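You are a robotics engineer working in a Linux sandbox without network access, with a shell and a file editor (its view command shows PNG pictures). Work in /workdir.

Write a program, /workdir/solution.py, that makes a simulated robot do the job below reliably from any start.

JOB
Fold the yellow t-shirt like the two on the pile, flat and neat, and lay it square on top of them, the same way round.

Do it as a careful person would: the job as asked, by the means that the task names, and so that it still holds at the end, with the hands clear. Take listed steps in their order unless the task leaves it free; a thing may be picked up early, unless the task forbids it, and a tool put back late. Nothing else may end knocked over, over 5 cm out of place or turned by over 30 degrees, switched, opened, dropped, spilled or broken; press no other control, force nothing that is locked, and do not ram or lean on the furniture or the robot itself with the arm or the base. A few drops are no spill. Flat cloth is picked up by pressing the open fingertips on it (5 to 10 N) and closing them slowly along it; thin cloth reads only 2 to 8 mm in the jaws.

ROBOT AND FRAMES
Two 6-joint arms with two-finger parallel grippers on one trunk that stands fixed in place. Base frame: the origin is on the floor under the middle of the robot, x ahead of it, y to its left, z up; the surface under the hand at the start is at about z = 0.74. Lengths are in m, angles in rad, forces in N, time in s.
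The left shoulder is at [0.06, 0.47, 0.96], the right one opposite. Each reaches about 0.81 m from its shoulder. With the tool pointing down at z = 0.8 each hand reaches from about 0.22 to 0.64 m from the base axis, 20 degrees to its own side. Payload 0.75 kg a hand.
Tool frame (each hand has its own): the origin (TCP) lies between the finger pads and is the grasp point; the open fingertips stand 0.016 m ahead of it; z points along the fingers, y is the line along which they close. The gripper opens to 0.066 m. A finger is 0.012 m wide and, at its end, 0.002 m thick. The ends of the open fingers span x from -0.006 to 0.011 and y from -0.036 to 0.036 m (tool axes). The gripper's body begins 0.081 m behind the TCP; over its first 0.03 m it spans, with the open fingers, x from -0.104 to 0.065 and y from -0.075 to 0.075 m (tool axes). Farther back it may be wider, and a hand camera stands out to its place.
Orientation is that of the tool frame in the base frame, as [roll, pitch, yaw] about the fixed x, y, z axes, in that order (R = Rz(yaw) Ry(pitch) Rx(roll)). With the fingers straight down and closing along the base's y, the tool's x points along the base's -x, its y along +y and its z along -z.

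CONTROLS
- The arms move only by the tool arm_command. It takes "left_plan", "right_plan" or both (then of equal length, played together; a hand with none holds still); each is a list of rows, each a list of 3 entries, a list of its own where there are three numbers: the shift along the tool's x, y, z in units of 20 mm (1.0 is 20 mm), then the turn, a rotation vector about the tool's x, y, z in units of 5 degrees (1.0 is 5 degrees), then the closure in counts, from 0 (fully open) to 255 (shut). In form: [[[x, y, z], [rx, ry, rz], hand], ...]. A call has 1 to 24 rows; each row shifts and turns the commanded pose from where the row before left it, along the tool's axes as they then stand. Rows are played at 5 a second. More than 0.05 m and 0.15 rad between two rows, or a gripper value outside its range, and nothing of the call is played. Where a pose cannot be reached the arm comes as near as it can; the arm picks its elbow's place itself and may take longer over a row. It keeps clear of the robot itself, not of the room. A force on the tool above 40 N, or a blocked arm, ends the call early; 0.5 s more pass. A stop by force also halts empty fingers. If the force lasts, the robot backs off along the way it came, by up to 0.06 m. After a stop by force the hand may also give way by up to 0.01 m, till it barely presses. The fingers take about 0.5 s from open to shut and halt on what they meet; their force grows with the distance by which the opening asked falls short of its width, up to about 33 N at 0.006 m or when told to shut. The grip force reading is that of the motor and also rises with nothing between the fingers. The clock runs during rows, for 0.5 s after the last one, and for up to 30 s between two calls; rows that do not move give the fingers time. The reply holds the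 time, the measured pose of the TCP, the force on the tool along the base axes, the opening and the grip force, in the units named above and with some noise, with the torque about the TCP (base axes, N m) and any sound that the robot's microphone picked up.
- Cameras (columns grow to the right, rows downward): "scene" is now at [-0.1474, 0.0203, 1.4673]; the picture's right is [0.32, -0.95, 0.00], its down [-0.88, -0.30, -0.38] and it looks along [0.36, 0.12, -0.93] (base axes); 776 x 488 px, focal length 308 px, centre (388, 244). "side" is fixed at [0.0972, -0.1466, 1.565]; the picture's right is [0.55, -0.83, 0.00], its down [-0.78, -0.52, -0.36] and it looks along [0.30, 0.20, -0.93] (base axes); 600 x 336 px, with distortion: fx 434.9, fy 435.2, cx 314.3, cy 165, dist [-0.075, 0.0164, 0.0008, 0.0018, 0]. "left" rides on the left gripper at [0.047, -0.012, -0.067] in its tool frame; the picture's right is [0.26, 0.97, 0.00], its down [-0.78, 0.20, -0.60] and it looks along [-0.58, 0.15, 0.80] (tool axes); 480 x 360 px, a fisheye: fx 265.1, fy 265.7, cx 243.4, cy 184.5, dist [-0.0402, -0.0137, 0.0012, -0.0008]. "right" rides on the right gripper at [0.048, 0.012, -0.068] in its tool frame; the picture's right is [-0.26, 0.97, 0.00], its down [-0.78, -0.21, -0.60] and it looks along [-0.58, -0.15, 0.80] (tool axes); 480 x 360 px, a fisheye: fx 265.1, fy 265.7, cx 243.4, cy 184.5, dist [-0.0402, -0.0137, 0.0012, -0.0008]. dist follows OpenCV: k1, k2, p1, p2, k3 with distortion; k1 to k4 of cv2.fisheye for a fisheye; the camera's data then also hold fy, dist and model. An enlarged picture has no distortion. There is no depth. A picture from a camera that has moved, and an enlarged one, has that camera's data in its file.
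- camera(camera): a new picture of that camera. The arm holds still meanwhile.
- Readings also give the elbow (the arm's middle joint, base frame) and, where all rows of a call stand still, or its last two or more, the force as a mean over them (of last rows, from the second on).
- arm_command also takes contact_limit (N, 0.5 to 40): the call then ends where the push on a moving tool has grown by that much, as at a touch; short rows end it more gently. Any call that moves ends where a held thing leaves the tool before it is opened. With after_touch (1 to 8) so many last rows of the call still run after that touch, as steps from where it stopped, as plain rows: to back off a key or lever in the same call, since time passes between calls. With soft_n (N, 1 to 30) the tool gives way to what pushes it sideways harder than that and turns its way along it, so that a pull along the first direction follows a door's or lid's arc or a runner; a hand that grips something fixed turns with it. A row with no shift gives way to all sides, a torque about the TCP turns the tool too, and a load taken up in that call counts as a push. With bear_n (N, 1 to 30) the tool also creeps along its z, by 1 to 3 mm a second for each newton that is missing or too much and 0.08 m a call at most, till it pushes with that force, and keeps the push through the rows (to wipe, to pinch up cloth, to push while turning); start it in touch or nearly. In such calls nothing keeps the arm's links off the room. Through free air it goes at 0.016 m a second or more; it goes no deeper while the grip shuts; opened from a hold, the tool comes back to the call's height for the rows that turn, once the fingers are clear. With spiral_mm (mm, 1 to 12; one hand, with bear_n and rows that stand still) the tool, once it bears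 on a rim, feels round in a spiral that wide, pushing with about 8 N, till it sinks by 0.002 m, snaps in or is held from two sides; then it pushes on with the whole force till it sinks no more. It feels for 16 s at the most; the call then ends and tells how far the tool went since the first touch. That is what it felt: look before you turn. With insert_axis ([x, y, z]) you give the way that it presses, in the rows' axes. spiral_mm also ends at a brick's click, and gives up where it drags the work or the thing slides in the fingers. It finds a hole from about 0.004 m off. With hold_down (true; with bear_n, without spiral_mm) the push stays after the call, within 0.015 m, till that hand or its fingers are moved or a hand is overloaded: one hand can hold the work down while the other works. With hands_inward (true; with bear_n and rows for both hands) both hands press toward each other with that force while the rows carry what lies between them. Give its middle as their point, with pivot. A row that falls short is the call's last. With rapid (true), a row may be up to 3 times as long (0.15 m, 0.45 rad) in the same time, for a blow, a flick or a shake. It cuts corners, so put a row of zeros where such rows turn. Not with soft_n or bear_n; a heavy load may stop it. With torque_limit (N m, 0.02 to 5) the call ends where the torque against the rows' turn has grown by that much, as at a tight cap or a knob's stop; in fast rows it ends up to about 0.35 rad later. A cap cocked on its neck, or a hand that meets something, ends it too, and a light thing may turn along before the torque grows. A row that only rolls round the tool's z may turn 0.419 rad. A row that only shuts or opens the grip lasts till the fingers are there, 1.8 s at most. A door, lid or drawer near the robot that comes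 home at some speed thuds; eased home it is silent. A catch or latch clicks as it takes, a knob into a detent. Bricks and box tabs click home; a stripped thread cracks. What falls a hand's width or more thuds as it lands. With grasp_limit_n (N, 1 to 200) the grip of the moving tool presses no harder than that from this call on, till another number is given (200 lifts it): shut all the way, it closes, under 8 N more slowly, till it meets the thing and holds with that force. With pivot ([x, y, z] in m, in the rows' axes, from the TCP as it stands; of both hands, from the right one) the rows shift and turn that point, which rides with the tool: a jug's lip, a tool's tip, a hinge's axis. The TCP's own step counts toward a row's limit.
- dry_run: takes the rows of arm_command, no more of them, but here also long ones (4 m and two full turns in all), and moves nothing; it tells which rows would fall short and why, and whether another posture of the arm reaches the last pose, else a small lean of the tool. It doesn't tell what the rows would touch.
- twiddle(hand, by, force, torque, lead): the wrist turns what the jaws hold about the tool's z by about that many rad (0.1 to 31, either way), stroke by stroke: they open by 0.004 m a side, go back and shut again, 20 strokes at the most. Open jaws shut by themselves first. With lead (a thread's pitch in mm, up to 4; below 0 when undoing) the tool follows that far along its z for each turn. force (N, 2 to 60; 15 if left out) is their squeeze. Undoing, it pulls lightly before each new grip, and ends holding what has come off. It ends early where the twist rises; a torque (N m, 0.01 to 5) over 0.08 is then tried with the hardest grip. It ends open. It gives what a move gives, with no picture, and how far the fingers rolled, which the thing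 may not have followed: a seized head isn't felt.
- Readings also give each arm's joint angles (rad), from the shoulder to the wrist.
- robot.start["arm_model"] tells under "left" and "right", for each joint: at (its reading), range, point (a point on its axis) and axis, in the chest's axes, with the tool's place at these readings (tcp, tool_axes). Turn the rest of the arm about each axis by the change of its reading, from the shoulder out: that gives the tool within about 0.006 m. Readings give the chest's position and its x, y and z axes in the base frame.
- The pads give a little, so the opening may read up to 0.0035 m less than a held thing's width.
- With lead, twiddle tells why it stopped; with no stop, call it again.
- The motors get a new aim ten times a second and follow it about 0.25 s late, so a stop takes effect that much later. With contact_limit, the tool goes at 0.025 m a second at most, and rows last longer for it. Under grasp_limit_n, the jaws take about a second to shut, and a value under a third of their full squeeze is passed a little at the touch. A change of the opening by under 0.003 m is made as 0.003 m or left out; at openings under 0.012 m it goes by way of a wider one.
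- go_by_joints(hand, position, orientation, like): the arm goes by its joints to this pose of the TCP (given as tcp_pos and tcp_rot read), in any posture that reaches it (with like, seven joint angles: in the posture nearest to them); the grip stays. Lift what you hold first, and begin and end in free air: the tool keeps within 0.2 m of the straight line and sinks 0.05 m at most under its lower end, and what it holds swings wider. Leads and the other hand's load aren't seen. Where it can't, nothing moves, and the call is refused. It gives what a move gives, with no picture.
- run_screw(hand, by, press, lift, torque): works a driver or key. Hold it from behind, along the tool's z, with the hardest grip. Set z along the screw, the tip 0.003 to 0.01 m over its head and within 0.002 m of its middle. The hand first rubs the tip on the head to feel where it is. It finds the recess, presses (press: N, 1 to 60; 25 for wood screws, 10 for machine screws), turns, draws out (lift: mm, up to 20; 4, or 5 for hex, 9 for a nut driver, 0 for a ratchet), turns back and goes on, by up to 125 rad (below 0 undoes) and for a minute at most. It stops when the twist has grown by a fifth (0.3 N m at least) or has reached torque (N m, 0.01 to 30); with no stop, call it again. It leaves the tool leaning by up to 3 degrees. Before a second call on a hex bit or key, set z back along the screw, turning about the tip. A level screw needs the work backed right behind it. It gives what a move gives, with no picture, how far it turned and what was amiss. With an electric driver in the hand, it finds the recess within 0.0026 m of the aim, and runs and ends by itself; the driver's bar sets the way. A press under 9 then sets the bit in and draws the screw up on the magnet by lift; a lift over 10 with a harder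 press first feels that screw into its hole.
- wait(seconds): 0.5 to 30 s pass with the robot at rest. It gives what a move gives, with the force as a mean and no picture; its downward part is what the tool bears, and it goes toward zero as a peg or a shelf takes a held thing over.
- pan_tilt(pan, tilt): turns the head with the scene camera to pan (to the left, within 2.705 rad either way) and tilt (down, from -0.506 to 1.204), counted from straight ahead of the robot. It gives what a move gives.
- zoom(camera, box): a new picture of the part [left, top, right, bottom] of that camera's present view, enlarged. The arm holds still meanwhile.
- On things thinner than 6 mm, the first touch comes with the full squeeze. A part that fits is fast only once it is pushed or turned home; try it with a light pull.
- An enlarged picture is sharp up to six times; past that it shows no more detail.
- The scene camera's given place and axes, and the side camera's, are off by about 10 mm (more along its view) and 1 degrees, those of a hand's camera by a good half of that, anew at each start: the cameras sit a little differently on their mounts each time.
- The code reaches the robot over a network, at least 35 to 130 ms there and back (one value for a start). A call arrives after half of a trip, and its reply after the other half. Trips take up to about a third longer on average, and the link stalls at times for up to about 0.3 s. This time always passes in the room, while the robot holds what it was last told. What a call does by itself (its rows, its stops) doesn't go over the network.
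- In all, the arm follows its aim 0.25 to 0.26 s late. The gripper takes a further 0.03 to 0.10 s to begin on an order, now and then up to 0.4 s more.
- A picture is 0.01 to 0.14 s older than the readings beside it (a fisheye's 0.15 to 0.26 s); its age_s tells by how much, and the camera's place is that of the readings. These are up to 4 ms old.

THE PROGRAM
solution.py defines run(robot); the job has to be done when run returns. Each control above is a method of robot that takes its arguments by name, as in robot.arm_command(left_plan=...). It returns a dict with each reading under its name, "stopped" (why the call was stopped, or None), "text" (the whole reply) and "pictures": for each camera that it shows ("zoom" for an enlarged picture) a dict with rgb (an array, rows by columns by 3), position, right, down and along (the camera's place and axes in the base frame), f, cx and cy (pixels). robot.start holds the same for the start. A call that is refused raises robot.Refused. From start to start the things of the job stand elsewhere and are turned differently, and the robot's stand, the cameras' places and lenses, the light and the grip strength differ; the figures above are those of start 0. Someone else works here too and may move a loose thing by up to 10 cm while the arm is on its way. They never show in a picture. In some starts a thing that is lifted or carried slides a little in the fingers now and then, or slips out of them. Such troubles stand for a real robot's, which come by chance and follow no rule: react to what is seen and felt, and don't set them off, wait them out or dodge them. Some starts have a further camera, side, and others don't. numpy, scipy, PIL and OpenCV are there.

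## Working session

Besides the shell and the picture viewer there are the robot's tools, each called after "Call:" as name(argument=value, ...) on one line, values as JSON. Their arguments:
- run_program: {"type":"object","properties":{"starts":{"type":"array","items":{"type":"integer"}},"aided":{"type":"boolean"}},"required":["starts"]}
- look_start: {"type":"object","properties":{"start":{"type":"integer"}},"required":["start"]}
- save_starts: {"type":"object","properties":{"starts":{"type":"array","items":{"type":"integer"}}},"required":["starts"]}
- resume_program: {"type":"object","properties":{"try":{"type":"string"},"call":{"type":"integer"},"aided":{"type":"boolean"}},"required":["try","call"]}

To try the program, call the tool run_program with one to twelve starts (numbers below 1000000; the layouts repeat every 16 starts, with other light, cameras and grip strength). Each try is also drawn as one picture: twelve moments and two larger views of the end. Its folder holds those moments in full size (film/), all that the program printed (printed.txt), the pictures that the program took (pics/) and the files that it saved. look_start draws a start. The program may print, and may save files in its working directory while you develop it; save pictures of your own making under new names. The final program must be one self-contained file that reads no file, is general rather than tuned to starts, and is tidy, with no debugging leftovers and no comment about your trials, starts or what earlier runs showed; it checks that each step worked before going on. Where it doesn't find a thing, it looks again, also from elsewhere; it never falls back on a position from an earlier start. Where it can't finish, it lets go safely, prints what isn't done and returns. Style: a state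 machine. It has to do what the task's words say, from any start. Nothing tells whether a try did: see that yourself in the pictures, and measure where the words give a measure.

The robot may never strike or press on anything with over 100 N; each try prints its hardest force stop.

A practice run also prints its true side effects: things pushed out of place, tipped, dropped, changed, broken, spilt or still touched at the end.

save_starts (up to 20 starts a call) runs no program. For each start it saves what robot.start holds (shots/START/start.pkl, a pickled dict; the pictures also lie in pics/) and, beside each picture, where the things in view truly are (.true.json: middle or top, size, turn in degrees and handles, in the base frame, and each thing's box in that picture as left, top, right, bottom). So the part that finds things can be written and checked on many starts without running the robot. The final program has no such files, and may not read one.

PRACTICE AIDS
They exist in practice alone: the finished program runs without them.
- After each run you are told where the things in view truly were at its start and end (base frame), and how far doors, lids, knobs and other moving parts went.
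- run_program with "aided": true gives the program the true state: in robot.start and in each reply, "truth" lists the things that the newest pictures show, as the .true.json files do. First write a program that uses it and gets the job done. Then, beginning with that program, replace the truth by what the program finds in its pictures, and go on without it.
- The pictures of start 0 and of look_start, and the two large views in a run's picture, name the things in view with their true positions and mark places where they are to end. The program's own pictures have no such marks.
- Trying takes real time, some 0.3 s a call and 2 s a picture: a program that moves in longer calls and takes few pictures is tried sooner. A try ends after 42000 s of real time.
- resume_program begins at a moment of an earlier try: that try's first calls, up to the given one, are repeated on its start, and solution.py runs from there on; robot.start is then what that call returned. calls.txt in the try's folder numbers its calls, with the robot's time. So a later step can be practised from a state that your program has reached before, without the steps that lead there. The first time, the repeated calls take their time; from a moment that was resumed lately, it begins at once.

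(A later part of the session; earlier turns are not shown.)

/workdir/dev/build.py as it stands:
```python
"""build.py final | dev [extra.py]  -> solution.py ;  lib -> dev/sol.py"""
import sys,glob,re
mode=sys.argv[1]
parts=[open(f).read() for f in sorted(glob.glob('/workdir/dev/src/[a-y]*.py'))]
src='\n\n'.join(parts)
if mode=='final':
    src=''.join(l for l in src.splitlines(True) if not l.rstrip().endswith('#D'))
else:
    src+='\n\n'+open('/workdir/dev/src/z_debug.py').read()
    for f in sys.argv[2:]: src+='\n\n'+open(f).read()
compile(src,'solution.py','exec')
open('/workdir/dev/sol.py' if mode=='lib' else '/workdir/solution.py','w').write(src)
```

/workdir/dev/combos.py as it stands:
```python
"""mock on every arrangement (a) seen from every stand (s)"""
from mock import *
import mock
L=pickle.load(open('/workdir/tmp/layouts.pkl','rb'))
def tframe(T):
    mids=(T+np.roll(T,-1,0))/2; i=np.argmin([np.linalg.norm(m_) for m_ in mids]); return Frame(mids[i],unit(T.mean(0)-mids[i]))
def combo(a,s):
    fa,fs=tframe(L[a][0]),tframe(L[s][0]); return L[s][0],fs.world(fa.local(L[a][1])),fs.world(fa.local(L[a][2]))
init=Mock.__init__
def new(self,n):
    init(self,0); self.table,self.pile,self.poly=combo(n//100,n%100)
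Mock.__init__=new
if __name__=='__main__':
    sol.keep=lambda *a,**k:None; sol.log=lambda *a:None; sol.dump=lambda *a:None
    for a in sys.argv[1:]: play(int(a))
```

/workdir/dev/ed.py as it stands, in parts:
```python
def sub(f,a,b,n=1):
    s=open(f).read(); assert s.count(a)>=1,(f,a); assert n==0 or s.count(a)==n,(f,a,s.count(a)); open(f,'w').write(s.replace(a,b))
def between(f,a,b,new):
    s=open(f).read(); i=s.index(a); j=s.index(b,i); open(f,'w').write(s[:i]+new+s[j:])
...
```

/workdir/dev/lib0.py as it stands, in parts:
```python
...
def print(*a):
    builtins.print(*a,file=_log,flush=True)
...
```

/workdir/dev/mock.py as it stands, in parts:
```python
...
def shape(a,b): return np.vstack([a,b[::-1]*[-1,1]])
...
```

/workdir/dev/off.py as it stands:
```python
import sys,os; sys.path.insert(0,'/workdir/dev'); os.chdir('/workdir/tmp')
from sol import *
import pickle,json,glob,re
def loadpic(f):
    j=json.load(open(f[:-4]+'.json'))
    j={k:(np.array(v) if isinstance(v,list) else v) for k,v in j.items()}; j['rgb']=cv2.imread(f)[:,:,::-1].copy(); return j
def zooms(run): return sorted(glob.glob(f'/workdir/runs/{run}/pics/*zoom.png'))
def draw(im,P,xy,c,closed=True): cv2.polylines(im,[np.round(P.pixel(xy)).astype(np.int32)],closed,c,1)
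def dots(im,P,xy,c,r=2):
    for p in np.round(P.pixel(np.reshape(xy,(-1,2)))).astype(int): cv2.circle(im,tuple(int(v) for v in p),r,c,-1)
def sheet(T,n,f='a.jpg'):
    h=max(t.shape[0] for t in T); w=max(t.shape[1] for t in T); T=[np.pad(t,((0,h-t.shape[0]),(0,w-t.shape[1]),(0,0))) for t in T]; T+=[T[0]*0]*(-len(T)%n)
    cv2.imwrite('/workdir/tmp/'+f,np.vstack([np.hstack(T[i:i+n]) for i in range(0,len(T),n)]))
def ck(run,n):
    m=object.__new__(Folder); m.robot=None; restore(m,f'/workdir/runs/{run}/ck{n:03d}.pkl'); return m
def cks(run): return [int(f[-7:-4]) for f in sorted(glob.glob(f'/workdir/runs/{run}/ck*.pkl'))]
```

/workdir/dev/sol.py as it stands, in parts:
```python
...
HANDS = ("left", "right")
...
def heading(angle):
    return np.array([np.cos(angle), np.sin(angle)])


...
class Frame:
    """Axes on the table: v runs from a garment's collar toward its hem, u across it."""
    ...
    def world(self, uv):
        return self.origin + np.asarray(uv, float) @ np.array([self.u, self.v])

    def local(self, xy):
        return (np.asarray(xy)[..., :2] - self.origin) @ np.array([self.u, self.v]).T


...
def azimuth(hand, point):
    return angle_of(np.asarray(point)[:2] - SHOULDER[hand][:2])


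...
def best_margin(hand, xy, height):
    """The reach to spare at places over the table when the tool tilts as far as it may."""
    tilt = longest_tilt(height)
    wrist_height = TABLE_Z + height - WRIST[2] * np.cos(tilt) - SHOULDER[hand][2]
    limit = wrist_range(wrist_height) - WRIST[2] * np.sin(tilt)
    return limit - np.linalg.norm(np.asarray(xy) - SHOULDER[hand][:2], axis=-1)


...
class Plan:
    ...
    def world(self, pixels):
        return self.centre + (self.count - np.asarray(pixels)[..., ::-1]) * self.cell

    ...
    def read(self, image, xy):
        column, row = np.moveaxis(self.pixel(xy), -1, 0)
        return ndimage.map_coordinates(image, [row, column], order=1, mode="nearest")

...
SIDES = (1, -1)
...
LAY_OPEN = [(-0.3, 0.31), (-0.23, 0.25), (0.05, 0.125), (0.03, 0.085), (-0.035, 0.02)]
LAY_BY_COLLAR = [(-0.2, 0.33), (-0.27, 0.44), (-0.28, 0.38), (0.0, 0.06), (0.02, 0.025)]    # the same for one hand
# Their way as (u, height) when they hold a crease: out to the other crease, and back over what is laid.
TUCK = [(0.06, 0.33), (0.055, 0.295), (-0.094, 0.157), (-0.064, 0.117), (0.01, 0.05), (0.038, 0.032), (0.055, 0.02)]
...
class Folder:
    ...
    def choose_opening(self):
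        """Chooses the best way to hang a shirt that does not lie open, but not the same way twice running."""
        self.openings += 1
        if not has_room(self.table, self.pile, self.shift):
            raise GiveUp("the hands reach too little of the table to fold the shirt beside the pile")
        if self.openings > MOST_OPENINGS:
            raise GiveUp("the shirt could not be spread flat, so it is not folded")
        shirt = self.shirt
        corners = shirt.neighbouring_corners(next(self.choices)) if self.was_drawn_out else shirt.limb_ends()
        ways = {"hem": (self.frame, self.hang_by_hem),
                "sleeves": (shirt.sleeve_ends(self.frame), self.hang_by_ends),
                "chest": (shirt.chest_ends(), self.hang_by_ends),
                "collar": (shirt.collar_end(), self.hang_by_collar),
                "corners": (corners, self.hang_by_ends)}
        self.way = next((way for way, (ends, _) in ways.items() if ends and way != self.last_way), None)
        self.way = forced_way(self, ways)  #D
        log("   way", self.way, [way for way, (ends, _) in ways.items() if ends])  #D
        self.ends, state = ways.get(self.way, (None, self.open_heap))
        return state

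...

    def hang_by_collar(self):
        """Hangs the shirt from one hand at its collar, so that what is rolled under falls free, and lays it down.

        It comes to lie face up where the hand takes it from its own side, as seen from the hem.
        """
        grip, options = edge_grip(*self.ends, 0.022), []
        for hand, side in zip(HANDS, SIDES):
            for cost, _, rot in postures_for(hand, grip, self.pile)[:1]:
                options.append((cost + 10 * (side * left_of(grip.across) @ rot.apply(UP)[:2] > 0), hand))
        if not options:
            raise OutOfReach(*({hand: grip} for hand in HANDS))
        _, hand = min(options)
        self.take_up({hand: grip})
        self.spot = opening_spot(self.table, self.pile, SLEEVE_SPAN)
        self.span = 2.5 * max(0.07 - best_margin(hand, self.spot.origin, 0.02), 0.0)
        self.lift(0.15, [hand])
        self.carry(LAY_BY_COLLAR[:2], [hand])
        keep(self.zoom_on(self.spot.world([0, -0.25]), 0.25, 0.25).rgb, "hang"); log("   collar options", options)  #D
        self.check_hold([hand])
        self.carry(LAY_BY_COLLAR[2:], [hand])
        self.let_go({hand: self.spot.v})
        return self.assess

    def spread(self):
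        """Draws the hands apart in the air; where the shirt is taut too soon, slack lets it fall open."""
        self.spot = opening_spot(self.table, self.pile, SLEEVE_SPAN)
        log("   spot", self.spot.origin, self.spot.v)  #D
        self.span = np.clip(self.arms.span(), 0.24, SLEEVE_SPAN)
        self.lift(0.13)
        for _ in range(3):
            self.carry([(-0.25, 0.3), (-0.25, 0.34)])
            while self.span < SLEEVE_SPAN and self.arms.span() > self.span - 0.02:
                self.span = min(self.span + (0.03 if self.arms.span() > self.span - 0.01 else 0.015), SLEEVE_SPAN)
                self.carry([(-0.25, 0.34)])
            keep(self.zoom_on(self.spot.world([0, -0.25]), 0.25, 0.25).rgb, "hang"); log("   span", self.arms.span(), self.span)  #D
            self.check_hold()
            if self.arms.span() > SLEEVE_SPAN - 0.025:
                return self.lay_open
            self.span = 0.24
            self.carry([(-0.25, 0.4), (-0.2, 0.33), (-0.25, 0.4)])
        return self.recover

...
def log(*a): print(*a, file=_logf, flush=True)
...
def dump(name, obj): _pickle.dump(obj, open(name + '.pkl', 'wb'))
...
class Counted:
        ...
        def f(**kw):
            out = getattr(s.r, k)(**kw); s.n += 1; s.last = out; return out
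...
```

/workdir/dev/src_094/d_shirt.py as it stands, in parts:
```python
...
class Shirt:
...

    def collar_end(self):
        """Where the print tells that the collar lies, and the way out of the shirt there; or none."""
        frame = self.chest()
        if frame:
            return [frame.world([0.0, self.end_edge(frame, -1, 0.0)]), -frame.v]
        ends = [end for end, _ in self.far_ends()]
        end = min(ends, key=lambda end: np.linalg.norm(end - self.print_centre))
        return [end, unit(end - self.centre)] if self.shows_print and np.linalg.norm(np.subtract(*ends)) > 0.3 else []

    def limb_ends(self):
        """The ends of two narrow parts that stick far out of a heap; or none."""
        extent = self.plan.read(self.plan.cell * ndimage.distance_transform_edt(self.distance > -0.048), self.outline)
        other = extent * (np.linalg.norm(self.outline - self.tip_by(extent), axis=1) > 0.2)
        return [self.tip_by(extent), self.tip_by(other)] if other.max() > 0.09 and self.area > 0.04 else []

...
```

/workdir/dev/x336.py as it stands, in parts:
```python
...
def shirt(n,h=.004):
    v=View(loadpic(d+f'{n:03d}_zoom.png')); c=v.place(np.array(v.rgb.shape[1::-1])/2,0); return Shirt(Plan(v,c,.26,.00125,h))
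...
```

```bash
cd /workdir/dev; cat ed.py; cat > e11.py <<'EOF'
from ed import *
sub(P, "LAY_BY_COLLAR = [(-0.2, 0.33), (-0.27, 0.44), (-0.28, 0.38), (0.0, 0.06), (0.02, 0.025)]    # the same for one hand\n", "")
between(D, "    def collar_end(self):", "    def limb_ends(self):", "")
between(M, "    def hang_by_collar(self):", "    def spread(self):", "")
sub(M, '''                "collar": (shirt.collar_end(), self.hang_by_collar),\n''', "")
EOF
PYTHONPATH=. python3 e11.py; grep -n "collar_end\|hang_by_collar\|LAY_BY" src/*; sed -n '/def chest_ends/,/def neighbouring/p' src/d_shirt.py; cat x_var.py x_par.py x_run.py; cat src/z_debug.py
```

```text
def sub(f,a,b,n=1):
    s=open(f).read(); assert s.count(a)>=1,(f,a); assert n==0 or s.count(a)==n,(f,a,s.count(a)); open(f,'w').write(s.replace(a,b))
def between(f,a,b,new):
    s=open(f).read(); i=s.index(a); j=s.index(b,i); open(f,'w').write(s[:i]+new+s[j:])
A,B,C,D,P,M=['/workdir/dev/src/'+n+'.py' for n in('a_base','b_camera','c_scene','d_shirt','e_plan','f_machine')]
    def chest_ends(self):
        """What reaches out farthest to both sides of the print, where that is more than a rolled edge; or none."""
        frame = self.chest()
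        if not frame:
            return []
        u, v = frame.local(self.outline).T
        ends = [self.tip_by(side * u - 0.25 * v - (v > ARMPIT + 0.04)) for side in SIDES]
        reach = frame.local(ends)[:, 0] * SIDES
        return ends if reach.min() > 0.095 and reach.sum() > 0.25 else []

    def limb_ends(self):
        """The ends of two narrow parts that stick far out of a heap; or none."""
        extent = self.plan.read(self.plan.cell * ndimage.distance_transform_edt(self.distance > -0.048), self.outline)
        other = extent * (np.linalg.norm(self.outline - self.tip_by(extent), axis=1) > 0.2)
        return [self.tip_by(extent), self.tip_by(other)] if other.max() > 0.09 and self.area > 0.04 else []

    def neighbouring_corners(self, choose):
LIMIT=190
PILES=1
VARIANTS={3:dict(WRONG=74),6:dict(WRONG=74),4:dict(WRONG=39),2:dict(STRIP=1),8:dict(STRIP=1),13:dict(STRIP=1),15:dict(STRIP=1)}
_checkpoint=checkpoint
def checkpoint(m,state):
    _checkpoint(m,state)
    t=m.arms.reading['time_s']
    if t>LIMIT and state.__name__ in ('open_heap','hang_by_ends','hang_by_hem','hang_by_crease','hang_by_collar') or t>LIMIT+50: raise KeyboardInterrupt
    if state.__name__=='spread': globals().pop('WRONG_NOW',0)
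    if state.__name__=='tuck_sides' and globals().get('STOP_AT_TUCK'): raise KeyboardInterrupt
_far=Shirt.far_ends
def far_ends(s):
    e=_far(s)
    if 'WRONG_NOW' not in globals(): return e
    a=heading(angle_of(e[1][0]-e[0][0])+np.radians(WRONG_NOW)); p=s.outline@a
    return [(q,s.way_out(q)) for q in sorted((s.outline[p.argmax()],s.outline[p.argmin()]),key=lambda q:q[0])]
Shirt.far_ends=far_ends
_cs=Folder.check_strip
def check_strip(m):
    if globals().pop('STRIP',0): globals()['STOP_AT_TUCK']=1; return m.assess
    return _cs(m)
Folder.check_strip=check_strip

def run(robot):
    globals().update(VARIANTS.get(start_no(),{}))
    if 'WRONG' in globals(): globals().update(WRONG_NOW=WRONG,STOP_AT_TUCK=1)
    try: Folder(Counted(robot)).run()
    except BaseException:
        import traceback; log(traceback.format_exc()[-900:])
import time as _time, os as _os, pickle as _pickle
np.set_printoptions(precision=3, suppress=True, linewidth=200)
_t0 = _time.time(); _logf = open('log.txt', 'a'); _shots = []
def log(*a): print(*a, file=_logf, flush=True)
def log_move(arms, rows):
    r = arms.reading
    log(f"  . t={r['time_s']} real={_time.time()-_t0:.0f} n={len(rows)}", *[f"{h[0]}:{arms.measured(h).tip} lag{np.round(arms.lag(h)*1000).astype(int)} F{np.round(r[h+'_ft_force']).astype(int)} o={r[h+'_opening']*1000:.1f}" for h in rows[0]])
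def log_truth(reply, tag=''):
    t = [x for x in reply.get('truth') or [] if 'own_corners' in x]
    if 'PILES' in globals(): log('   piles', [(x['name'][:8], x['centre'], x.get('yaw')) for x in reply.get('truth') or [] if 'own_corners' not in x])
    if t: log('   truth', tag, t[0]['own_corners'], t[0]['neck'], 'open', t[0]['lies_open'], 'top', t[0]['top_z'], 'corners', [c[:2] for c in t[0]['corners']])
    b = [x for x in reply.get('truth') or [] if 'blue' in x['name']]
    if t and b and np.linalg.norm(np.subtract(t[0]['centre'], b[0]['centre'])) < 0.09:
        f = Frame(b[0]['centre'][:2], -heading(np.radians(b[0]['yaw'] + 90)))
        log('   TRUE on pile: corners', (1000 * f.local(t[0]['corners'])).round().tolist(), 'centre', (1000 * f.local(t[0]['centre'])).round(), 'neck', (1000 * f.local(t[0]['neck'])).round(), 'own', (1000 * f.local(t[0]['own_corners'])).round().tolist(), 'top', t[0]['top_z'], 'pile', b[0]['centre'], b[0]['yaw'])
def keep(rgb, tag='', S=390):
    im = np.ascontiguousarray(rgb[:, :, ::-1]); cv2.imwrite(f'v{len(_shots):02d}_{tag.split(" ")[0]}.jpg', im); k = min(S/im.shape[1], S/im.shape[0])
    im = cv2.resize(im, None, fx=k, fy=k, interpolation=cv2.INTER_AREA)[:S, :S]
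    o = np.zeros((S, S, 3), np.uint8); o[:im.shape[0], :im.shape[1]] = im
    cv2.putText(o, f"{len(_shots)} {tag}", (3, 14), 0, .48, (255, 0, 0), 2); _shots.append(o)
    t = _shots + [o*0]*(-len(_shots) % 4)
    cv2.imwrite('mont0.jpg', np.vstack([np.hstack(t[i:i+4]) for i in range(0, len(t), 4)]))
def dump(name, obj): _pickle.dump(obj, open(name + '.pkl', 'wb'))
def start_no():
    import re; return int(re.search(r'start(\d+)', _os.getcwd()).group(1))
class Counted:
    def __init__(s, r, n=0): s.r = r; s.start = r.start; s.n = n; s.last = r.start; s.Refused = getattr(r, 'Refused', Exception)
    def __getattr__(s, k):
        def f(**kw):
            out = getattr(s.r, k)(**kw); s.n += 1; s.last = out; return out
        return f
def show(m, tag=None):
    P = m.shirt.plan; im = P.rgb.copy()
    if m.pile: cv2.polylines(im, [np.round(P.pixel(m.pile.corners())).astype(np.int32)], True, (255, 0, 0), 1)
    keep(im, tag or m.state_name); log_truth(m.robot.last, 'look')
def checkpoint(m, state):
    m.state_name = state.__name__; n = getattr(m.robot, 'n', 0)
    log(f"STATE {state.__name__} call={n} t={m.arms.reading['time_s']} real={_time.time()-_t0:.0f}")
    def plain(x):
        if isinstance(x, (Waypoint, Grip)): return (type(x).__name__, tuple(x))
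        if type(x) is tuple: return tuple(map(plain, x))
        if isinstance(x, (Frame, Box, Shirt, Plan, View, Arms)): return (type(x).__name__, {k: plain(v) for k, v in vars(x).items() if k not in ('robot', 'xy')})
        if isinstance(x, dict): return {k: plain(v) for k, v in x.items()}
        return x
    dump(f'ck{n:03d}', {k: plain(v.__name__ if k == 'lookout' else v) for k, v in vars(m).items() if k not in ('robot', 'head_poses', 'choices', 'first')})
def restore(m, path):
    def rich(x):
        if isinstance(x, tuple) and len(x) == 2 and isinstance(x[0], str):
            if x[0] in ('Waypoint', 'Grip'): return globals()[x[0]](*x[1])
            o = object.__new__(globals()[x[0]]); vars(o).update(rich(x[1]))
            if x[0] == 'Plan':
                st = (o.count - np.arange(2*o.count))*o.cell; o.xy = np.stack(np.meshgrid(o.centre[0]+st, o.centre[1]+st, indexing='ij'), -1)
            return o
        if isinstance(x, dict): return {k: rich(v) for k, v in x.items()}
        if type(x) is tuple: return tuple(map(rich, x))
        return x
    vars(m).update(rich(_pickle.load(open(path, 'rb')))); m.arms.robot = m.robot
    if isinstance(getattr(m, 'lookout', 0), str): m.lookout = getattr(m, m.lookout)
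    return getattr(m, m.state_name, None)

class Still:
    """answers moves with the present reading, to rebuild the commanded pose after a resume"""
    def __init__(s, r): s.r = r
    def arm_command(s, **k): return s.r
def resumed(robot, run, n, ck=None):
    c = Counted(robot, n); m = Folder(c) if 'left_tcp_pos' in robot.start else None
    if m is None: c.start = c.wait(seconds=.5); m = Folder(c)
    reading = c.start; state = restore(m, f'/workdir/runs/{run}/ck{(n if ck is None else ck):03d}.pkl'); m.arms.reading = reading
    return m, state
def go(m, state, stop=(), limit=60):
    global checkpoint
    plain, t0 = checkpoint, m.arms.reading['time_s']
    def checkpoint(m, state):
        plain(m, state)
        if state.__name__ in stop or m.arms.reading['time_s'] > t0 + limit: raise KeyboardInterrupt
    m.first = state
    try: m.run()
    except KeyboardInterrupt: pass
    except Exception:
        import traceback; log(traceback.format_exc())

def log_packet(m):
    f = m.pile.frame; S = m.shirt
    log("   packet edges L", (1000 * S.side_edge(f, -1, -0.07, 0.07)[::2]).round(), "R", (1000 * S.side_edge(f, 1, -0.07, 0.07)[::2]).round(), "ends", [[round(1000 * S.end_edge(f, e, u)) for u in (-.06, 0, .06)] for e in (-1, 1)], "print", (1000 * f.local(S.print_centre)).round())
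def variant():
    k = int(open('/workdir/tmp/cnt').read()); open('/workdir/tmp/cnt', 'w').write(str(k + 1)); log('VARIANT', k); return k

def hand_views(m, grips):
    if 'HAND_VIEWS' not in globals(): return
    out = {h: (m.robot.camera(camera=h)['pictures'][h], tuple(m.arms.measured(h)), m.arms.offset[h]) for h in grips}
    dump(f'hv{m.robot.n:03d}', dict(views=out, outline=m.shirt.outline, state=m.state_name))

def forced_way(m, ways):
    if globals().get('FORCE_WAYS'): return FORCE_WAYS.pop(0)
    return m.way
```

```bash
cd /workdir; sed -n '/hang_by_crease/,/take_strip/p' runs/094_start26/log.txt | cut -c1-260 | head -90
```

```text
STATE hang_by_crease call=40 t=55.5 real=552
   option -1 left 1.63 0.20 [0.66 0.08] [-0.819 -0.574]
   pinch left meet [0.628 0.072] place [0.625 0.067] cost 1.37 fingers [ 0.585 -0.269 -0.765] y [0.417 0.909 0.   ] right meet [ 0.453 -0.014] place [ 0.457 -0.018] cost 0.25 fingers [ 0.385  0.413 -0.825] y [-0.731  0.682  0.   ]
  . t=60.9 real=555 n=15 l:[0.621 0.071 0.786] lag[-4  4  1] F[-13  12   4] o=42.2 r:[ 0.456 -0.023  0.785] lag[-1 -4  0] F[-8 -8  2] o=42.2
  . t=62.1 real=566 n=3 l:[0.627 0.066 0.75 ] lag[-1  3  3] F[-14  11   7] o=42.2 r:[ 0.459 -0.02   0.747] lag[ 1 -5  0] F[-6 -9  6] o=42.2
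  . t=62.9 real=576 n=1 l:[0.628 0.065 0.749] lag[0 2 7] F[-13  11   9] o=42.2 r:[ 0.459 -0.019  0.744] lag[ 1 -3  2] F[-7 -9  7] o=42.2
  . t=63.6 real=587 n=1 l:[0.63  0.064 0.749] lag[ 2  0 11] F[-13  11  10] o=42.2 r:[ 0.461 -0.017  0.743] lag[ 2 -2  5] F[-6 -9  9] o=41.9
   roll left 0.8 T[0.11, 0.24, 0.04] right 0.6 T[-0.31, 0.09, -0.06]
   depth left 0.0110
   depth right 0.0110
  . t=66.0 real=625 n=9 l:[0.626 0.071 0.755] lag[ -5   2 -15] F[ 17 -14  -8] o=3.0 r:[ 0.456 -0.015  0.757] lag[  2  -3 -13] F[ 7  9 -7] o=2.0
   RETRY ['right']
  . t=68.3 real=658 n=9 r:[ 0.456 -0.016  0.744] lag[ -2   0 -12] F[ 8 10 -6] o=42.6
  . t=69.1 real=669 n=1 r:[ 0.456 -0.016  0.744] lag[ -3  -1 -12] F[ 8 12 -6] o=42.6
  . t=70.2 real=684 n=3 r:[ 0.459 -0.016  0.746] lag[-1 -2 -1] F[-7 -6  6] o=42.6
  . t=71.0 real=694 n=1 r:[ 0.459 -0.015  0.744] lag[ 0 -1  2] F[-8 -7  8] o=42.6
  . t=71.8 real=707 n=1 r:[ 0.461 -0.013  0.744] lag[1 1 6] F[-8 -8  9] o=42.6
   roll right -2.5 T[-0.35, 0.05, 0.06]
   depth right 0.0110
  . t=74.2 real=742 n=9 r:[ 0.458 -0.015  0.758] lag[  3  -5 -12] F[ 9  9 -8] o=2.0
   RETRY ['right']
  . t=76.6 real=774 n=9 r:[ 0.458 -0.016  0.745] lag[ -2  -1 -11] F[ 9  9 -8] o=41.9
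  . t=77.3 real=785 n=1 r:[ 0.457 -0.02   0.746] lag[ -2  -6 -10] F[-3 -4 -2] o=42.2
  . t=78.5 real=802 n=3 r:[ 0.461 -0.018  0.745] lag[-1 -4 -2] F[-7 -9  5] o=42.2
  . t=79.2 real=813 n=1 r:[ 0.462 -0.016  0.744] lag[ 1 -3  2] F[-5 -8  7] o=42.2
  . t=80.0 real=824 n=1 r:[ 0.464 -0.015  0.744] lag[ 2 -1  6] F[-6 -9  9] o=42.2
   roll right 4.1 T[-0.29, 0.14, -0.19]
   depth right 0.0110
  . t=82.3 real=862 n=9 r:[ 0.46  -0.013  0.757] lag[  3  -4 -13] F[ 7  9 -7] o=4.3
STATE stretch_crease call=58 t=82.3 real=862
  . t=83.3 real=880 n=2 l:[0.625 0.073 0.802] lag[ -5   4 -18] F[ 9 -8 -6] o=3.0 r:[ 0.459 -0.014  0.804] lag[  2  -5 -16] F[ 6  6 -6] o=4.3
  . t=84.5 real=903 n=3 l:[0.574 0.074 0.806] lag[ -4   3 -14] F[ 14 -12  -7] o=3.0 r:[ 0.358 -0.086  0.813] lag[ 2 -2 -7] F[ 6 10 -4] o=4.3
  . t=85.3 real=917 n=1 l:[0.579 0.08  0.807] lag[ -6   4 -13] F[-4  3 -5] o=3.0 r:[ 0.352 -0.093  0.814] lag[ 4 -3 -6] F[ 7 10 -6] o=4.3
  . t=86.1 real=929 n=1 l:[0.583 0.081 0.81 ] lag[-10   0 -10] F[-5  4 -4] o=3.0 r:[ 0.345 -0.098  0.815] lag[ 4 -3 -5] F[ 7  9 -5] o=4.3
  . t=86.8 real=941 n=1 l:[0.588 0.077 0.818] lag[-12  -9  -2] F[-12   8   0] o=3.0 r:[ 0.34  -0.103  0.816] lag[ 7 -3 -4] F[ 7 10 -4] o=4.3
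  . t=88.6 real=965 n=6 l:[0.574 0.088 1.051] lag[-14 -15 -19] F[-1 -3 -6] o=3.0 r:[ 0.327 -0.085  1.059] lag[  5  -2 -11] F[ 3  2 -6] o=4.3
   span 0.302282172952432 asked 0.325
STATE tuck_sides call=64 t=88.6 real=965
  . t=92.8 real=1031 n=18 l:[0.573 0.096 0.75 ] lag[-13 -11 -10] F[ 10 -12  -7] o=3.0 r:[ 0.331 -0.094  0.764] lag[ 5 -5  4] F[-1 -5  4] o=4.3
  . t=94.5 real=1062 n=6 l:[0.581 0.134 0.828] lag[ -4   1 -12] F[ 8 -6 -6] o=22.1 r:[ 0.303 -0.086  0.829] lag[  0  -6 -11] F[ 1 -2 -7] o=22.1
STATE check_strip call=66 t=94.5 real=1062
  . t=97.7 real=1066 n=13 l:[0.234 0.499 1.002] lag[-6 -1 -8] F[ 0  0 -6] o=32.0 r:[ 0.237 -0.497  1.005] lag[-3  3 -5] F[-4  2 -5] o=32.3
   piles [('folded b', [0.356, -0.332, 0.77], -130.0), ('folded r', [0.365, -0.331, 0.75], -133.0)]
   truth look [[0.337, -0.127, 0.742], [0.386, -0.178, 0.742], [0.586, 0.041, 0.741], [0.595, 0.005, 0.751]] [0.653, 0.079, 0.742] open 0.56 top 0.77 corners [[0.307, -0.084], [0.407, -0.208], [0.69, -0.015], [0.58, 0.138]]
   pile ends [31.542 33.218 33.655 31.979] [0.864 0.762 1.613 0.761]
   pile ends [27.618 32.919 35.244 29.943] [0.794 0.787 1.718 0.701]
   strip [0.188 0.375] [0.67  0.085] [-0.819 -0.574] ends 0.014 0.386
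   edge [96. 94. 92. 86. 81. 78. 75. 75. 75. 75.]
   edge [96. 94. 91. 93. 93. 93. 94. 94. 93. 91.]
   strip collar 0.010168352129560321 [-0.008  0.002] print [-0.017  0.109]
   bumps 0.005 off middle 0.011
   taper 0.028
STATE hang_by_edge call=70 t=97.7 real=1070
   option -1 left 0.43 1.27 [0.62 0.12] [-0.707 -0.707]
STATE check_strip call=70 t=97.7 real=1070
  . t=100.2 real=1072 n=2 l:[0.234 0.5   1.003] lag[-6  0 -7] F[ 1  0 -5] o=32.0 r:[ 0.237 -0.497  1.006] lag[-3  3 -4] F[-2  2 -5] o=32.3
   piles [('folded b', [0.356, -0.332, 0.77], -130.0), ('folded r', [0.365, -0.331, 0.75], -133.0)]
   truth look [[0.337, -0.127, 0.742], [0.386, -0.178, 0.742], [0.586, 0.041, 0.741], [0.595, 0.005, 0.751]] [0.653, 0.079, 0.742] open 0.56 top 0.77 corners [[0.307, -0.084], [0.407, -0.208], [0.69, -0.015], [0.58, 0.138]]
   pile ends [31.719 32.781 33.709 32.647] [0.819 0.768 1.661 0.753]
   pile ends [28.245 33.786 35.715 30.175] [0.799 0.777 1.719 0.705]
   strip [0.189 0.375] [0.669 0.086] [-0.814 -0.581] ends 0.014 0.385
   edge [97. 95. 92. 88. 81. 78. 74. 74. 74. 74.]
   edge [96. 93. 92. 93. 93. 94. 95. 94. 94. 92.]
   strip collar 0.010113765430052043 [-0.006  0.002] print [-0.017  0.108]
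   bumps 0.004 off middle 0.011
   taper 0.028
STATE take_strip call=74 t=100.2 real=1075
```

```bash
cd /workdir; for s in 26 42 58 74; do echo == $s; sed -n '/STATE hang_by_crease/,/STATE take_strip/p' runs/094_start$s/log.txt | grep -v "piles\|pile ends\|depth\|roll" | awk '/STATE hang_by_crease/{p=1} /option|pinch|span|strip \[|edge \[|truth|taper/{print} /STATE tuck_sides/{getline; print}' | cut -c1-250 | head -12; done; ls runs/094_start42
```

```text
== 26
   option -1 left 1.63 0.20 [0.66 0.08] [-0.819 -0.574]
   pinch left meet [0.628 0.072] place [0.625 0.067] cost 1.37 fingers [ 0.585 -0.269 -0.765] y [0.417 0.909 0.   ] right meet [ 0.453 -0.014] place [ 0.457 -0.018] cost 0.25 fingers [ 0.385  0.413 -0.825] y [-0.731  0.682  0.   ]
   span 0.302282172952432 asked 0.325
  . t=92.8 real=1031 n=18 l:[0.573 0.096 0.75 ] lag[-13 -11 -10] F[ 10 -12  -7] o=3.0 r:[ 0.331 -0.094  0.764] lag[ 5 -5  4] F[-1 -5  4] o=4.3
   truth look [[0.337, -0.127, 0.742], [0.386, -0.178, 0.742], [0.586, 0.041, 0.741], [0.595, 0.005, 0.751]] [0.653, 0.079, 0.742] open 0.56 top 0.77 corners [[0.307, -0.084], [0.407, -0.208], [0.69, -0.015], [0.58, 0.138]]
   strip [0.188 0.375] [0.67  0.085] [-0.819 -0.574] ends 0.014 0.386
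   edge [96. 94. 92. 86. 81. 78. 75. 75. 75. 75.]
   edge [96. 94. 91. 93. 93. 93. 94. 94. 93. 91.]
   taper 0.028
   option -1 left 0.43 1.27 [0.62 0.12] [-0.707 -0.707]
   truth look [[0.337, -0.127, 0.742], [0.386, -0.178, 0.742], [0.586, 0.041, 0.741], [0.595, 0.005, 0.751]] [0.653, 0.079, 0.742] open 0.56 top 0.77 corners [[0.307, -0.084], [0.407, -0.208], [0.69, -0.015], [0.58, 0.138]]
   strip [0.189 0.375] [0.669 0.086] [-0.814 -0.581] ends 0.014 0.385
== 42
   option -1 left 1.41 0.19 [0.66 0.08] [-0.819 -0.574]
   pinch left meet [0.615 0.083] place [0.613 0.078] cost 1.24 fingers [ 0.516 -0.23  -0.825] y [0.407 0.913 0.   ] right meet [ 0.434 -0.002] place [ 0.437 -0.007] cost 0.17 fingers [ 0.401  0.263 -0.878] y [-0.548  0.836 -0.   ]
   span 0.3171973660123976 asked 0.339
  . t=88.0 real=928 n=18 l:[0.579 0.101 0.751] lag[-13 -11  -9] F[ 13 -13  -7] o=3.1 r:[ 0.325 -0.096  0.766] lag[ 4 -3  6] F[-2 -4  4] o=2.6
   truth look [[0.319, -0.132, 0.742], [0.374, -0.176, 0.742], [0.593, 0.043, 0.743], [0.6, -0.011, 0.746]] [0.646, 0.067, 0.742] open 0.56 top 0.767 corners [[0.293, -0.095], [0.399, -0.222], [0.685, -0.006], [0.573, 0.127]]
   strip [0.188 0.376] [0.656 0.073] [-0.824 -0.566] ends 0.012 0.384
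   edge [97. 95. 91. 90. 89. 88. 86. 85. 83. 82.]
   edge [97. 95. 92. 90. 91. 93. 92. 92. 91. 89.]
   taper 0.024
   option -1 left 0.40 1.19 [0.62 0.12] [-0.707 -0.707]
   truth look [[0.319, -0.132, 0.742], [0.374, -0.176, 0.742], [0.593, 0.043, 0.743], [0.6, -0.011, 0.746]] [0.646, 0.067, 0.742] open 0.56 top 0.767 corners [[0.293, -0.095], [0.399, -0.222], [0.685, -0.006], [0.573, 0.127]]
   strip [0.188 0.376] [0.656 0.073] [-0.824 -0.566] ends 0.012 0.384
== 58
   option -1 left 1.42 0.18 [0.65 0.08] [-0.819 -0.574]
   pinch left meet [0.611 0.074] place [0.61  0.068] cost 1.02 fingers [ 0.636 -0.104 -0.765] y [0.161 0.987 0.   ] right meet [ 0.437 -0.015] place [ 0.441 -0.019] cost 0.39 fingers [ 0.431  0.479 -0.765] y [-0.743  0.669 -0.   ]
   span 0.3083466238571945 asked 0.325
  . t=78.1 real=792 n=18 l:[0.567 0.1   0.749] lag[ -9  -7 -11] F[ 11 -13  -8] o=2.5 r:[ 0.319 -0.092  0.763] lag[ 3 -3  3] F[-2 -7  4] o=3.0
   truth look [[0.321, -0.121, 0.742], [0.371, -0.161, 0.741], [0.568, 0.043, 0.749], [0.595, -0.021, 0.749]] [0.641, 0.086, 0.742] open 0.53 top 0.765 corners [[0.296, -0.081], [0.396, -0.203], [0.689, 0.009], [0.613, 0.117]]
   strip [0.173 0.375] [0.658 0.087] [-0.824 -0.566] ends 0.012 0.385
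   edge [87. 87. 86. 87. 86. 84. 82. 81. 79. 79.]
   edge [82. 87. 87. 87. 87. 86. 86. 86. 86. 87.]
   taper 0.009
   option -1 left 0.48 1.21 [0.62 0.12] [-0.707 -0.707]
   truth look [[0.321, -0.121, 0.742], [0.371, -0.161, 0.741], [0.568, 0.043, 0.749], [0.595, -0.021, 0.749]] [0.641, 0.086, 0.742] open 0.53 top 0.765 corners [[0.296, -0.081], [0.396, -0.203], [0.689, 0.009], [0.613, 0.117]]
   strip [0.173 0.375] [0.658 0.087] [-0.824 -0.566] ends 0.012 0.385
== 74
   option -1 left 1.64 0.19 [0.66 0.08] [-0.819 -0.574]
   pinch left meet [0.611 0.071] place [0.608 0.065] cost 1.24 fingers [ 0.512 -0.238 -0.825] y [0.422 0.907 0.   ] right meet [0.447 0.003] place [ 0.452 -0.002] cost 0.40 fingers [ 0.442  0.469 -0.765] y [-0.727  0.686 -0.   ]
   span 0.3025354157078153 asked 0.325
  . t=77.5 real=805 n=18 l:[0.574 0.095 0.751] lag[-11 -13  -9] F[ 12 -13  -5] o=2.8 r:[ 0.332 -0.095  0.761] lag[ 6 -6  1] F[-2 -6  5] o=2.8
   truth look [[0.341, -0.118, 0.742], [0.387, -0.164, 0.741], [0.591, 0.049, 0.743], [0.613, 0.0, 0.747]] [0.658, 0.086, 0.742] open 0.55 top 0.775 corners [[0.31, -0.081], [0.411, -0.203], [0.696, 0.051], [0.614, 0.133]]
   strip [0.18  0.373] [0.674 0.09 ] [-0.824 -0.566] ends 0.016 0.385
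   edge [93. 91. 89. 87. 86. 85. 83. 83. 81. 80.]
   edge [93. 91. 90. 89. 87. 86. 87. 88. 87. 86.]
   taper 0.022
   option -1 left 0.43 1.22 [0.62 0.12] [-0.707 -0.707]
   truth look [[0.341, -0.118, 0.742], [0.387, -0.164, 0.741], [0.591, 0.049, 0.743], [0.613, 0.0, 0.747]] [0.658, 0.086, 0.742] open 0.55 top 0.775 corners [[0.31, -0.081], [0.411, -0.203], [0.696, 0.051], [0.614, 0.133]]
   strip [0.18  0.373] [0.674 0.09 ] [-0.824 -0.566] ends 0.015 0.384
calls.txt
ck000.pkl
ck008.pkl
ck012.pkl
ck016.pkl
ck020.pkl
ck027.pkl
ck035.pkl
ck037.pkl
ck041.pkl
ck053.pkl
ck060.pkl
ck062.pkl
ck066.pkl
ck070.pkl
ck082.pkl
ck089.pkl
ck093.pkl
ck100.pkl
ck104.pkl
ck110.pkl
ck114.pkl
ck124.pkl
ck128.pkl
ck131.pkl
film
film.png
log.txt
mont0.jpg
pics
printed.txt
solution.py
v00_assess.jpg
v01_assess.jpg
v02_hang.jpg
v03_assess.jpg
v04_check_strip.jpg
v05_check_strip.jpg
v06_packet.jpg
v07_over.jpg
v08_laid.jpg
v09_check_packet.jpg
v10_check_packet.jpg
v11_check_packet.jpg
v12_laid.jpg
v13_check_pile.jpg
```

```bash
cd /workdir; cat dev/widths.py | head -40; cat dev/truew.py | head -30; cat dev/l10e.py | head -40; cat dev/tables.py | head -30
```

```text
import glob,re,sys,numpy as np
np.set_printoptions(precision=2,suppress=True,linewidth=200)
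rows=[]
def parse(l):
    out={}
    for h,p,lag,F,o in re.findall(r'([lr]):\[([^\]]*)\] lag\[([^\]]*)\] F\[([^\]]*)\] o=([\d.]+)',l):
        out[h]=(np.array(p.split(),float),np.array(lag.split(),float),np.array(F.split(),float),float(o))
    return out
for r in sys.argv[1:]:
  for d in sorted(glob.glob(f'/workdir/runs/{r}_*')):
    L=open(d+'/log.txt').read()
    i=L.find('STATE hang_by_crease'); j=L.find('STATE stretch_crease',i); t=L.find('STATE tuck_sides',j); k=L.find('   edge',t)
    if min(i,j,t,k)<0 or 'FAILED' in L[i:k] or 'STATE assess' in L[i:k]: continue
    mv=lambda a,b:[parse(l) for l in L[a:b].splitlines() if l.startswith('  . ')]
    pin=mv(i,j); hang=mv(j,t)[-1]; tuck=mv(t,k); end=[x for x in tuck if len(x)==2 and x['l'][3]<12][-1]
    e=np.array([re.findall(r'-?\d+',l) for l in L[k:].splitlines()[:2]],float); w=e.sum(0)
    c='l' if hang['l'][0][0]>hang['r'][0][0] else 'r'; h='lr'.replace(c,'')
    row=[int(r),w[1:3].mean(),w[4:6].mean(),w[7:9].mean()]
    for x in (c,h): row+=[1000*(pin[1][x][0][2]-.74),hang[x][1][2],end[x][1][2],hang[x][3],end[x][1][1]]
    row+=[1000*np.linalg.norm(hang['l'][0]-hang['r'][0])]
    rows.append(row); print(d[-12:].replace('start',''),c,np.round(row[1:],1))
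R=np.array(rows); names='contact hanglag endlag thick ylag'.split()
for nm,col,off in (('collar',1,4),('hem',3,9)):
    y=R[:,col].copy()
    print(nm,'mean',y.mean().round(1),'sd',y.std().round(1),{n:round(np.corrcoef(y,R[:,off+i])[0,1],2) for i,n in enumerate(names)},'span',round(np.corrcoef(y,R[:,-1])[0,1],2))
    X=np.c_[np.ones(len(R)),R[:,off:off+4]]; b=np.linalg.lstsq(X,y,rcond=None)[0]; print('  ',b,'resid',(y-X@b).std().round(1))
print('corr',np.corrcoef(R[:,1:4].T))
import re,glob,numpy as np
R=[]
for d in sorted(glob.glob('/workdir/runs/08[129]_*')):
    L=open(d+'/log.txt').read()
    m=re.search(r'TRUE on pile: corners (\[\[.*?\]\]) centre \[(.*?)\] neck \[(.*?)\] own (\[\[.*?\]\]) top (\S+)[^\n]*\n\s+result size \[(.*?)\] low \[(.*?)\] high \[(.*?)\]',L)
    if not m: continue
    c=np.array(eval(m.group(1))); n=np.array(m.group(3).split(),float); s=np.array(m.group(6).split(),float)*1000
    w=float(re.findall(r'strip \[\s*(\S+)',L)[-1])*1000
    R.append([int(d.split('start')[1]),w,*s,np.ptp(c[:,0])-180,np.ptp(c[:,1])-199,c[:,0].min()+90,c[:,0].max()-90,c[:,1].min()+99,c[:,1].max()-99,n[0],float(m.group(5))*1000-781])
R=np.array(R); R=R[np.argsort(R[:,1])]
print('start   w   dw   dl  Tdw  Tdl Tlou Thiu Tlov Thiv neck  top')
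for r in R: print(*[f'{x:4.0f}' for x in r])
print(*[f'{x:4.0f}' for x in np.median(R,0)]); print(*[f'{x:4.0f}' for x in R.std(0)])
from combos import *
sol.log=lambda *a:None
O=np.array([.099,-.285]); TF=lambda xy:np.round([(xy-O)@heading(np.radians(44)),(xy-O)@heading(np.radians(-46))],3)
table,po,heap=combo(10,10); pile=Box(po,heading(np.radians(140)))
print(table,pile.frame.origin,pile.frame.v,pile.size,laying_margin(pile.frame),fetching_shift(table,pile))
for side in SIDES:
  for hands in (HANDS,HANDS[::-1]):
    f,c=strip_spot(table,pile,side,*hands,np.zeros(2)); print(side,hands,round(c,3),f.origin,TF(f.origin),np.degrees(angle_of(-f.v)).round())
    f,c=unfolding_spot(table,pile,side,*hands); print('    unfold',round(c,3),f.origin,TF(f.origin),np.degrees(angle_of(-f.v)).round())
f=opening_spot(table,pile,.39); print('open',f.origin,TF(f.origin),np.degrees(angle_of(f.v)))
f=hem_spot(table,pile); print('hem',f.origin,TF(f.origin),np.degrees(angle_of(-f.v)))
f=packet_spot(table,pile,Frame([0,0],heading(np.radians(215)))); print('packet',f.origin,TF(f.origin),np.degrees(angle_of(-f.v)))
from off import *
import time
D,S=pickle.load(open('tables.pkl','rb')); 
if len(sys.argv)>1: D=S
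T=[]
for n in sorted(D,key=lambda n:(n%16,n)):
    P=object.__new__(Plan); P.centre=np.array([.5,0]); P.cell=.004; P.count=162; st=(162-np.arange(324))*.004; P.xy=np.stack(np.meshgrid(.5+st,st,indexing='ij'),-1); P.rgb=D[n]
    t0=time.time(); t=find_table(P); im=np.ascontiguousarray(P.rgb[:,:,::-1])
    if t is not None: cv2.polylines(im,[np.round(P.pixel(t)).astype(np.int32)],True,(0,0,255),2)
    im=cv2.resize(im[:260],None,fx=.5,fy=.5,interpolation=cv2.INTER_AREA); cv2.putText(im,str(n),(3,12),0,.4,(0,255,255),1); T.append(im)
print(time.time()-t0)
sheet(T,12)
```

```bash
cd /workdir/dev; python3 build.py lib x_par.py >/dev/null; cat > wid3.py <<'EOF'
import glob,re,sys,numpy as np,pickle
from sol import *
np.set_printoptions(precision=2,suppress=True,linewidth=220)
def parse(l):
    out={}
    for h,p,lag,F,o in re.findall(r'([lr]):\[([^\]]*)\] lag\[([^\]]*)\] F\[([^\]]*)\] o=([\d.]+)',l):
        out[h]=(np.array(p.split(),float),np.array(lag.split(),float),np.array(F.split(),float),float(o))
    return out
vec=lambda s:np.array(s.split(),float)
rows=[]
for r in sys.argv[1:]:
  for d in sorted(glob.glob(f'/workdir/runs/{r}_*')):
    try: L=open(d+'/log.txt').read()
    except OSError: continue
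    t=L.find('STATE tuck_sides'); i=L.rfind('STATE hang_by_crease',0,t); j=L.find('STATE stretch_crease',i); k=L.find('   edge',t)
    if min(i,j,t,k)<0 or 'FAILED' in L[i:k] or 'STATE assess' in L[i:k]: continue
    o=[(float(a)+10*float(b),int(s),h,vec(p),vec(v)) for s,h,a,b,p,v in re.findall(r'option (-?1) (\w+) ([\d.]+) ([\d.]+) \[(.*?)\] \[(.*?)\]',L[i:j])]
    _,side,ch,p,v=min(o,key=lambda x:x[0]); spot=Frame(p,v); hh=HANDS[1-HANDS.index(ch)]
    mv=lambda a,b:[parse(l) for l in L[a:b].splitlines() if l.startswith('  . ')]
    pin=mv(i,j); hang=mv(j,t)[-1]; tuck=mv(t,k); end=[x for x in tuck if len(x)==2 and x['l'][3]<12][-1]
    m=re.search(r'strip \[(.*?)\] \[(.*?)\] \[(.*?)\]',L[t:]); f=Frame(vec(m.group(2)),vec(m.group(3)))
    e=np.array([re.findall(r'-?\d+',l) for l in L[k:].splitlines()[:2]],float)/1000
    E={s:spot.local(f.world(np.c_[s*e[n],0.06+0.03*np.arange(e.shape[1])]))[:,0]*side*1000 for n,s in enumerate(SIDES)}
    held,far=E[side],-E[-side]
    row=[int(r),int(d.split('start')[1]),int(d.split('start')[1])%16,side,HANDS.index(ch)]
    for h,sl,vv in((ch,slice(1,3),.0455),(hh,slice(7,9),.37)):
        x=h[0]; xy=spot.world([side*-.094,vv]); toward=heading(azimuth(h,xy))@(-side*spot.u)
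        row+=[held[sl].mean()+far[sl].mean(),held[sl].mean(),far[sl].mean(),1000*best_margin(h,xy,.16),100*toward,hang[x][1][2],end[x][1][2],side*spot.u@end[x][1][:2],1000*(pin[1][x][0][2]-.74),10*hang[x][3]]
    rows.append(row)
R=np.array(rows); R=R[np.argsort(R[:,2],kind='stable')]; pickle.dump(R,open('/workdir/tmp/wid3.pkl','wb'))
nm='w held far margin toward hanglag endlag ulag contact thick'.split()
print('layout n | collar',nm,'| hem')
for l in range(16):
    for s in (1,-1):
      for c in (0,1):
        S=R[(R[:,2]==l)&(R[:,3]==s)&(R[:,4]==c)]
        if len(S): print(f'{l:2d} {s:2d} {c} {len(S):2d} |',*[f'{x:4.0f}' for x in S[:,5:15].mean(0)],f'sd{S[:,5].std():3.0f} |',*[f'{x:4.0f}' for x in S[:,15:].mean(0)],f'sd{S[:,15].std():3.0f}')
for name,o in(('collar',5),('hem',15)):
    y=R[:,o]; print(name,y.mean().round(1),y.std().round(1),{n:round(np.corrcoef(y,R[:,o+i])[0,1],2) for i,n in enumerate(nm)})
    X=np.c_[np.ones(len(R)),R[:,o+3:o+10]]; b=np.linalg.lstsq(X,y,rcond=None)[0]; print('  ',b,'resid',(y-X@b).std().round(1))
EOF
python3 wid3.py 074 081 082 084 089 091 092 094
```

```text
layout n | collar ['w', 'held', 'far', 'margin', 'toward', 'hanglag', 'endlag', 'ulag', 'contact', 'thick'] | hem
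 0  1 0  4 |  165   95   71  199  -44   -8   -0    5   11   34 sd  4 |  166   89   77   96   95  -11   -9    7    9   30 sd  9
 1 -1 0  3 |  152   67   86   63   68   -7  -14   -3    9   31 sd  9 |  158   74   84  316  -89  -10   -1   -4    8   32 sd  1
 2  1 0  5 |  152   92   61  189  -40   -9    2    6    7   37 sd  8 |  151   79   72   70   95  -10   -9    6   11   32 sd  5
 3  1 0  4 |  146   82   64  199  -44   -8    0    4    9   34 sd 12 |  147   72   75   96   95   -5  -10    5    8   40 sd  5
 4  1 0  3 |  157   84   73  199  -44   -9   -1    5    9   37 sd  1 |  155   79   75   96   95  -13  -12    6    9   39 sd  1
 5  1 0  4 |  152   91   62  199  -44   -6   -0    6    7   35 sd  8 |  152   85   67   96   95   -8   -9    4    9   34 sd  3
 6  1 0  3 |  151   82   69  199  -44   -8   -2    3    8   30 sd  2 |  156   83   74   96   95   -9  -10    7    9   36 sd  6
 7 -1 0  5 |  170   85   85   64   66  -12  -14   -9    9   41 sd 10 |  156   68   88  308  -90  -21   -4  -10    5   35 sd  5
 8  1 0  3 |  145   85   60  199  -44   -4   -1    3    8   36 sd  4 |  153   87   66   96   95   -5   -8    5   10   30 sd  5
 9  1 0  3 |  151   88   63  199  -44   -7    6    8   10   43 sd  7 |  156   84   72   96   95   -7  -10    7    8   34 sd  3
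10 -1 0  5 |  179   92   87   15   97  -14  -10   -1   10   28 sd  7 |  167   91   77  374    7   -7    7   -7    7   33 sd  6
11  1 0  2 |  156   94   62  199  -44    0    0    8    8   34 sd  7 |  157   77   80   96   95   -6  -11    8    9   34 sd  6
12  1 0  4 |  156  104   52  199  -44  -11    2    6    8   36 sd 12 |  143   97   47   96   95  -10   -8    5    9   29 sd 10
13  1 0  4 |  146   90   57  199  -44   -4   -2    4    6   33 sd  5 |  153   86   66   96   95   -6  -10    6    9   35 sd  2
14  1 0  2 |  160   88   72  199  -44   -9    2    4    8   34 sd  9 |  160   86   74   96   95  -10   -9    8   11   37 sd  4
15  1 0  3 |  157   88   69  206  -42  -12    0    7    9   41 sd  5 |  155   79   76   80   95  -10  -11    7    9   43 sd  8
collar 156.8 12.4 {'w': np.float64(1.0), 'held': np.float64(0.29), 'far': np.float64(0.78), 'margin': np.float64(-0.57), 'toward': np.float64(0.56), 'hanglag': np.float64(-0.16), 'endlag': np.float64(-0.4), 'ulag': np.float64(-0.4), 'contact': np.float64(0.31), 'thick': np.float64(0.0)}
   [215.21  -0.48  -0.44   0.08   0.52  -0.29   0.73   0.28] resid 9.8
hem 155.3 8.5 {'w': np.float64(1.0), 'held': np.float64(0.25), 'far': np.float64(0.62), 'margin': np.float64(0.38), 'toward': np.float64(-0.25), 'hanglag': np.float64(-0.01), 'endlag': np.float64(0.35), 'ulag': np.float64(-0.25), 'contact': np.float64(-0.1), 'thick': np.float64(-0.04)}
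   [126.82   0.12   0.04  -0.01  -0.24   1.     0.41   0.01] resid 7.4
```

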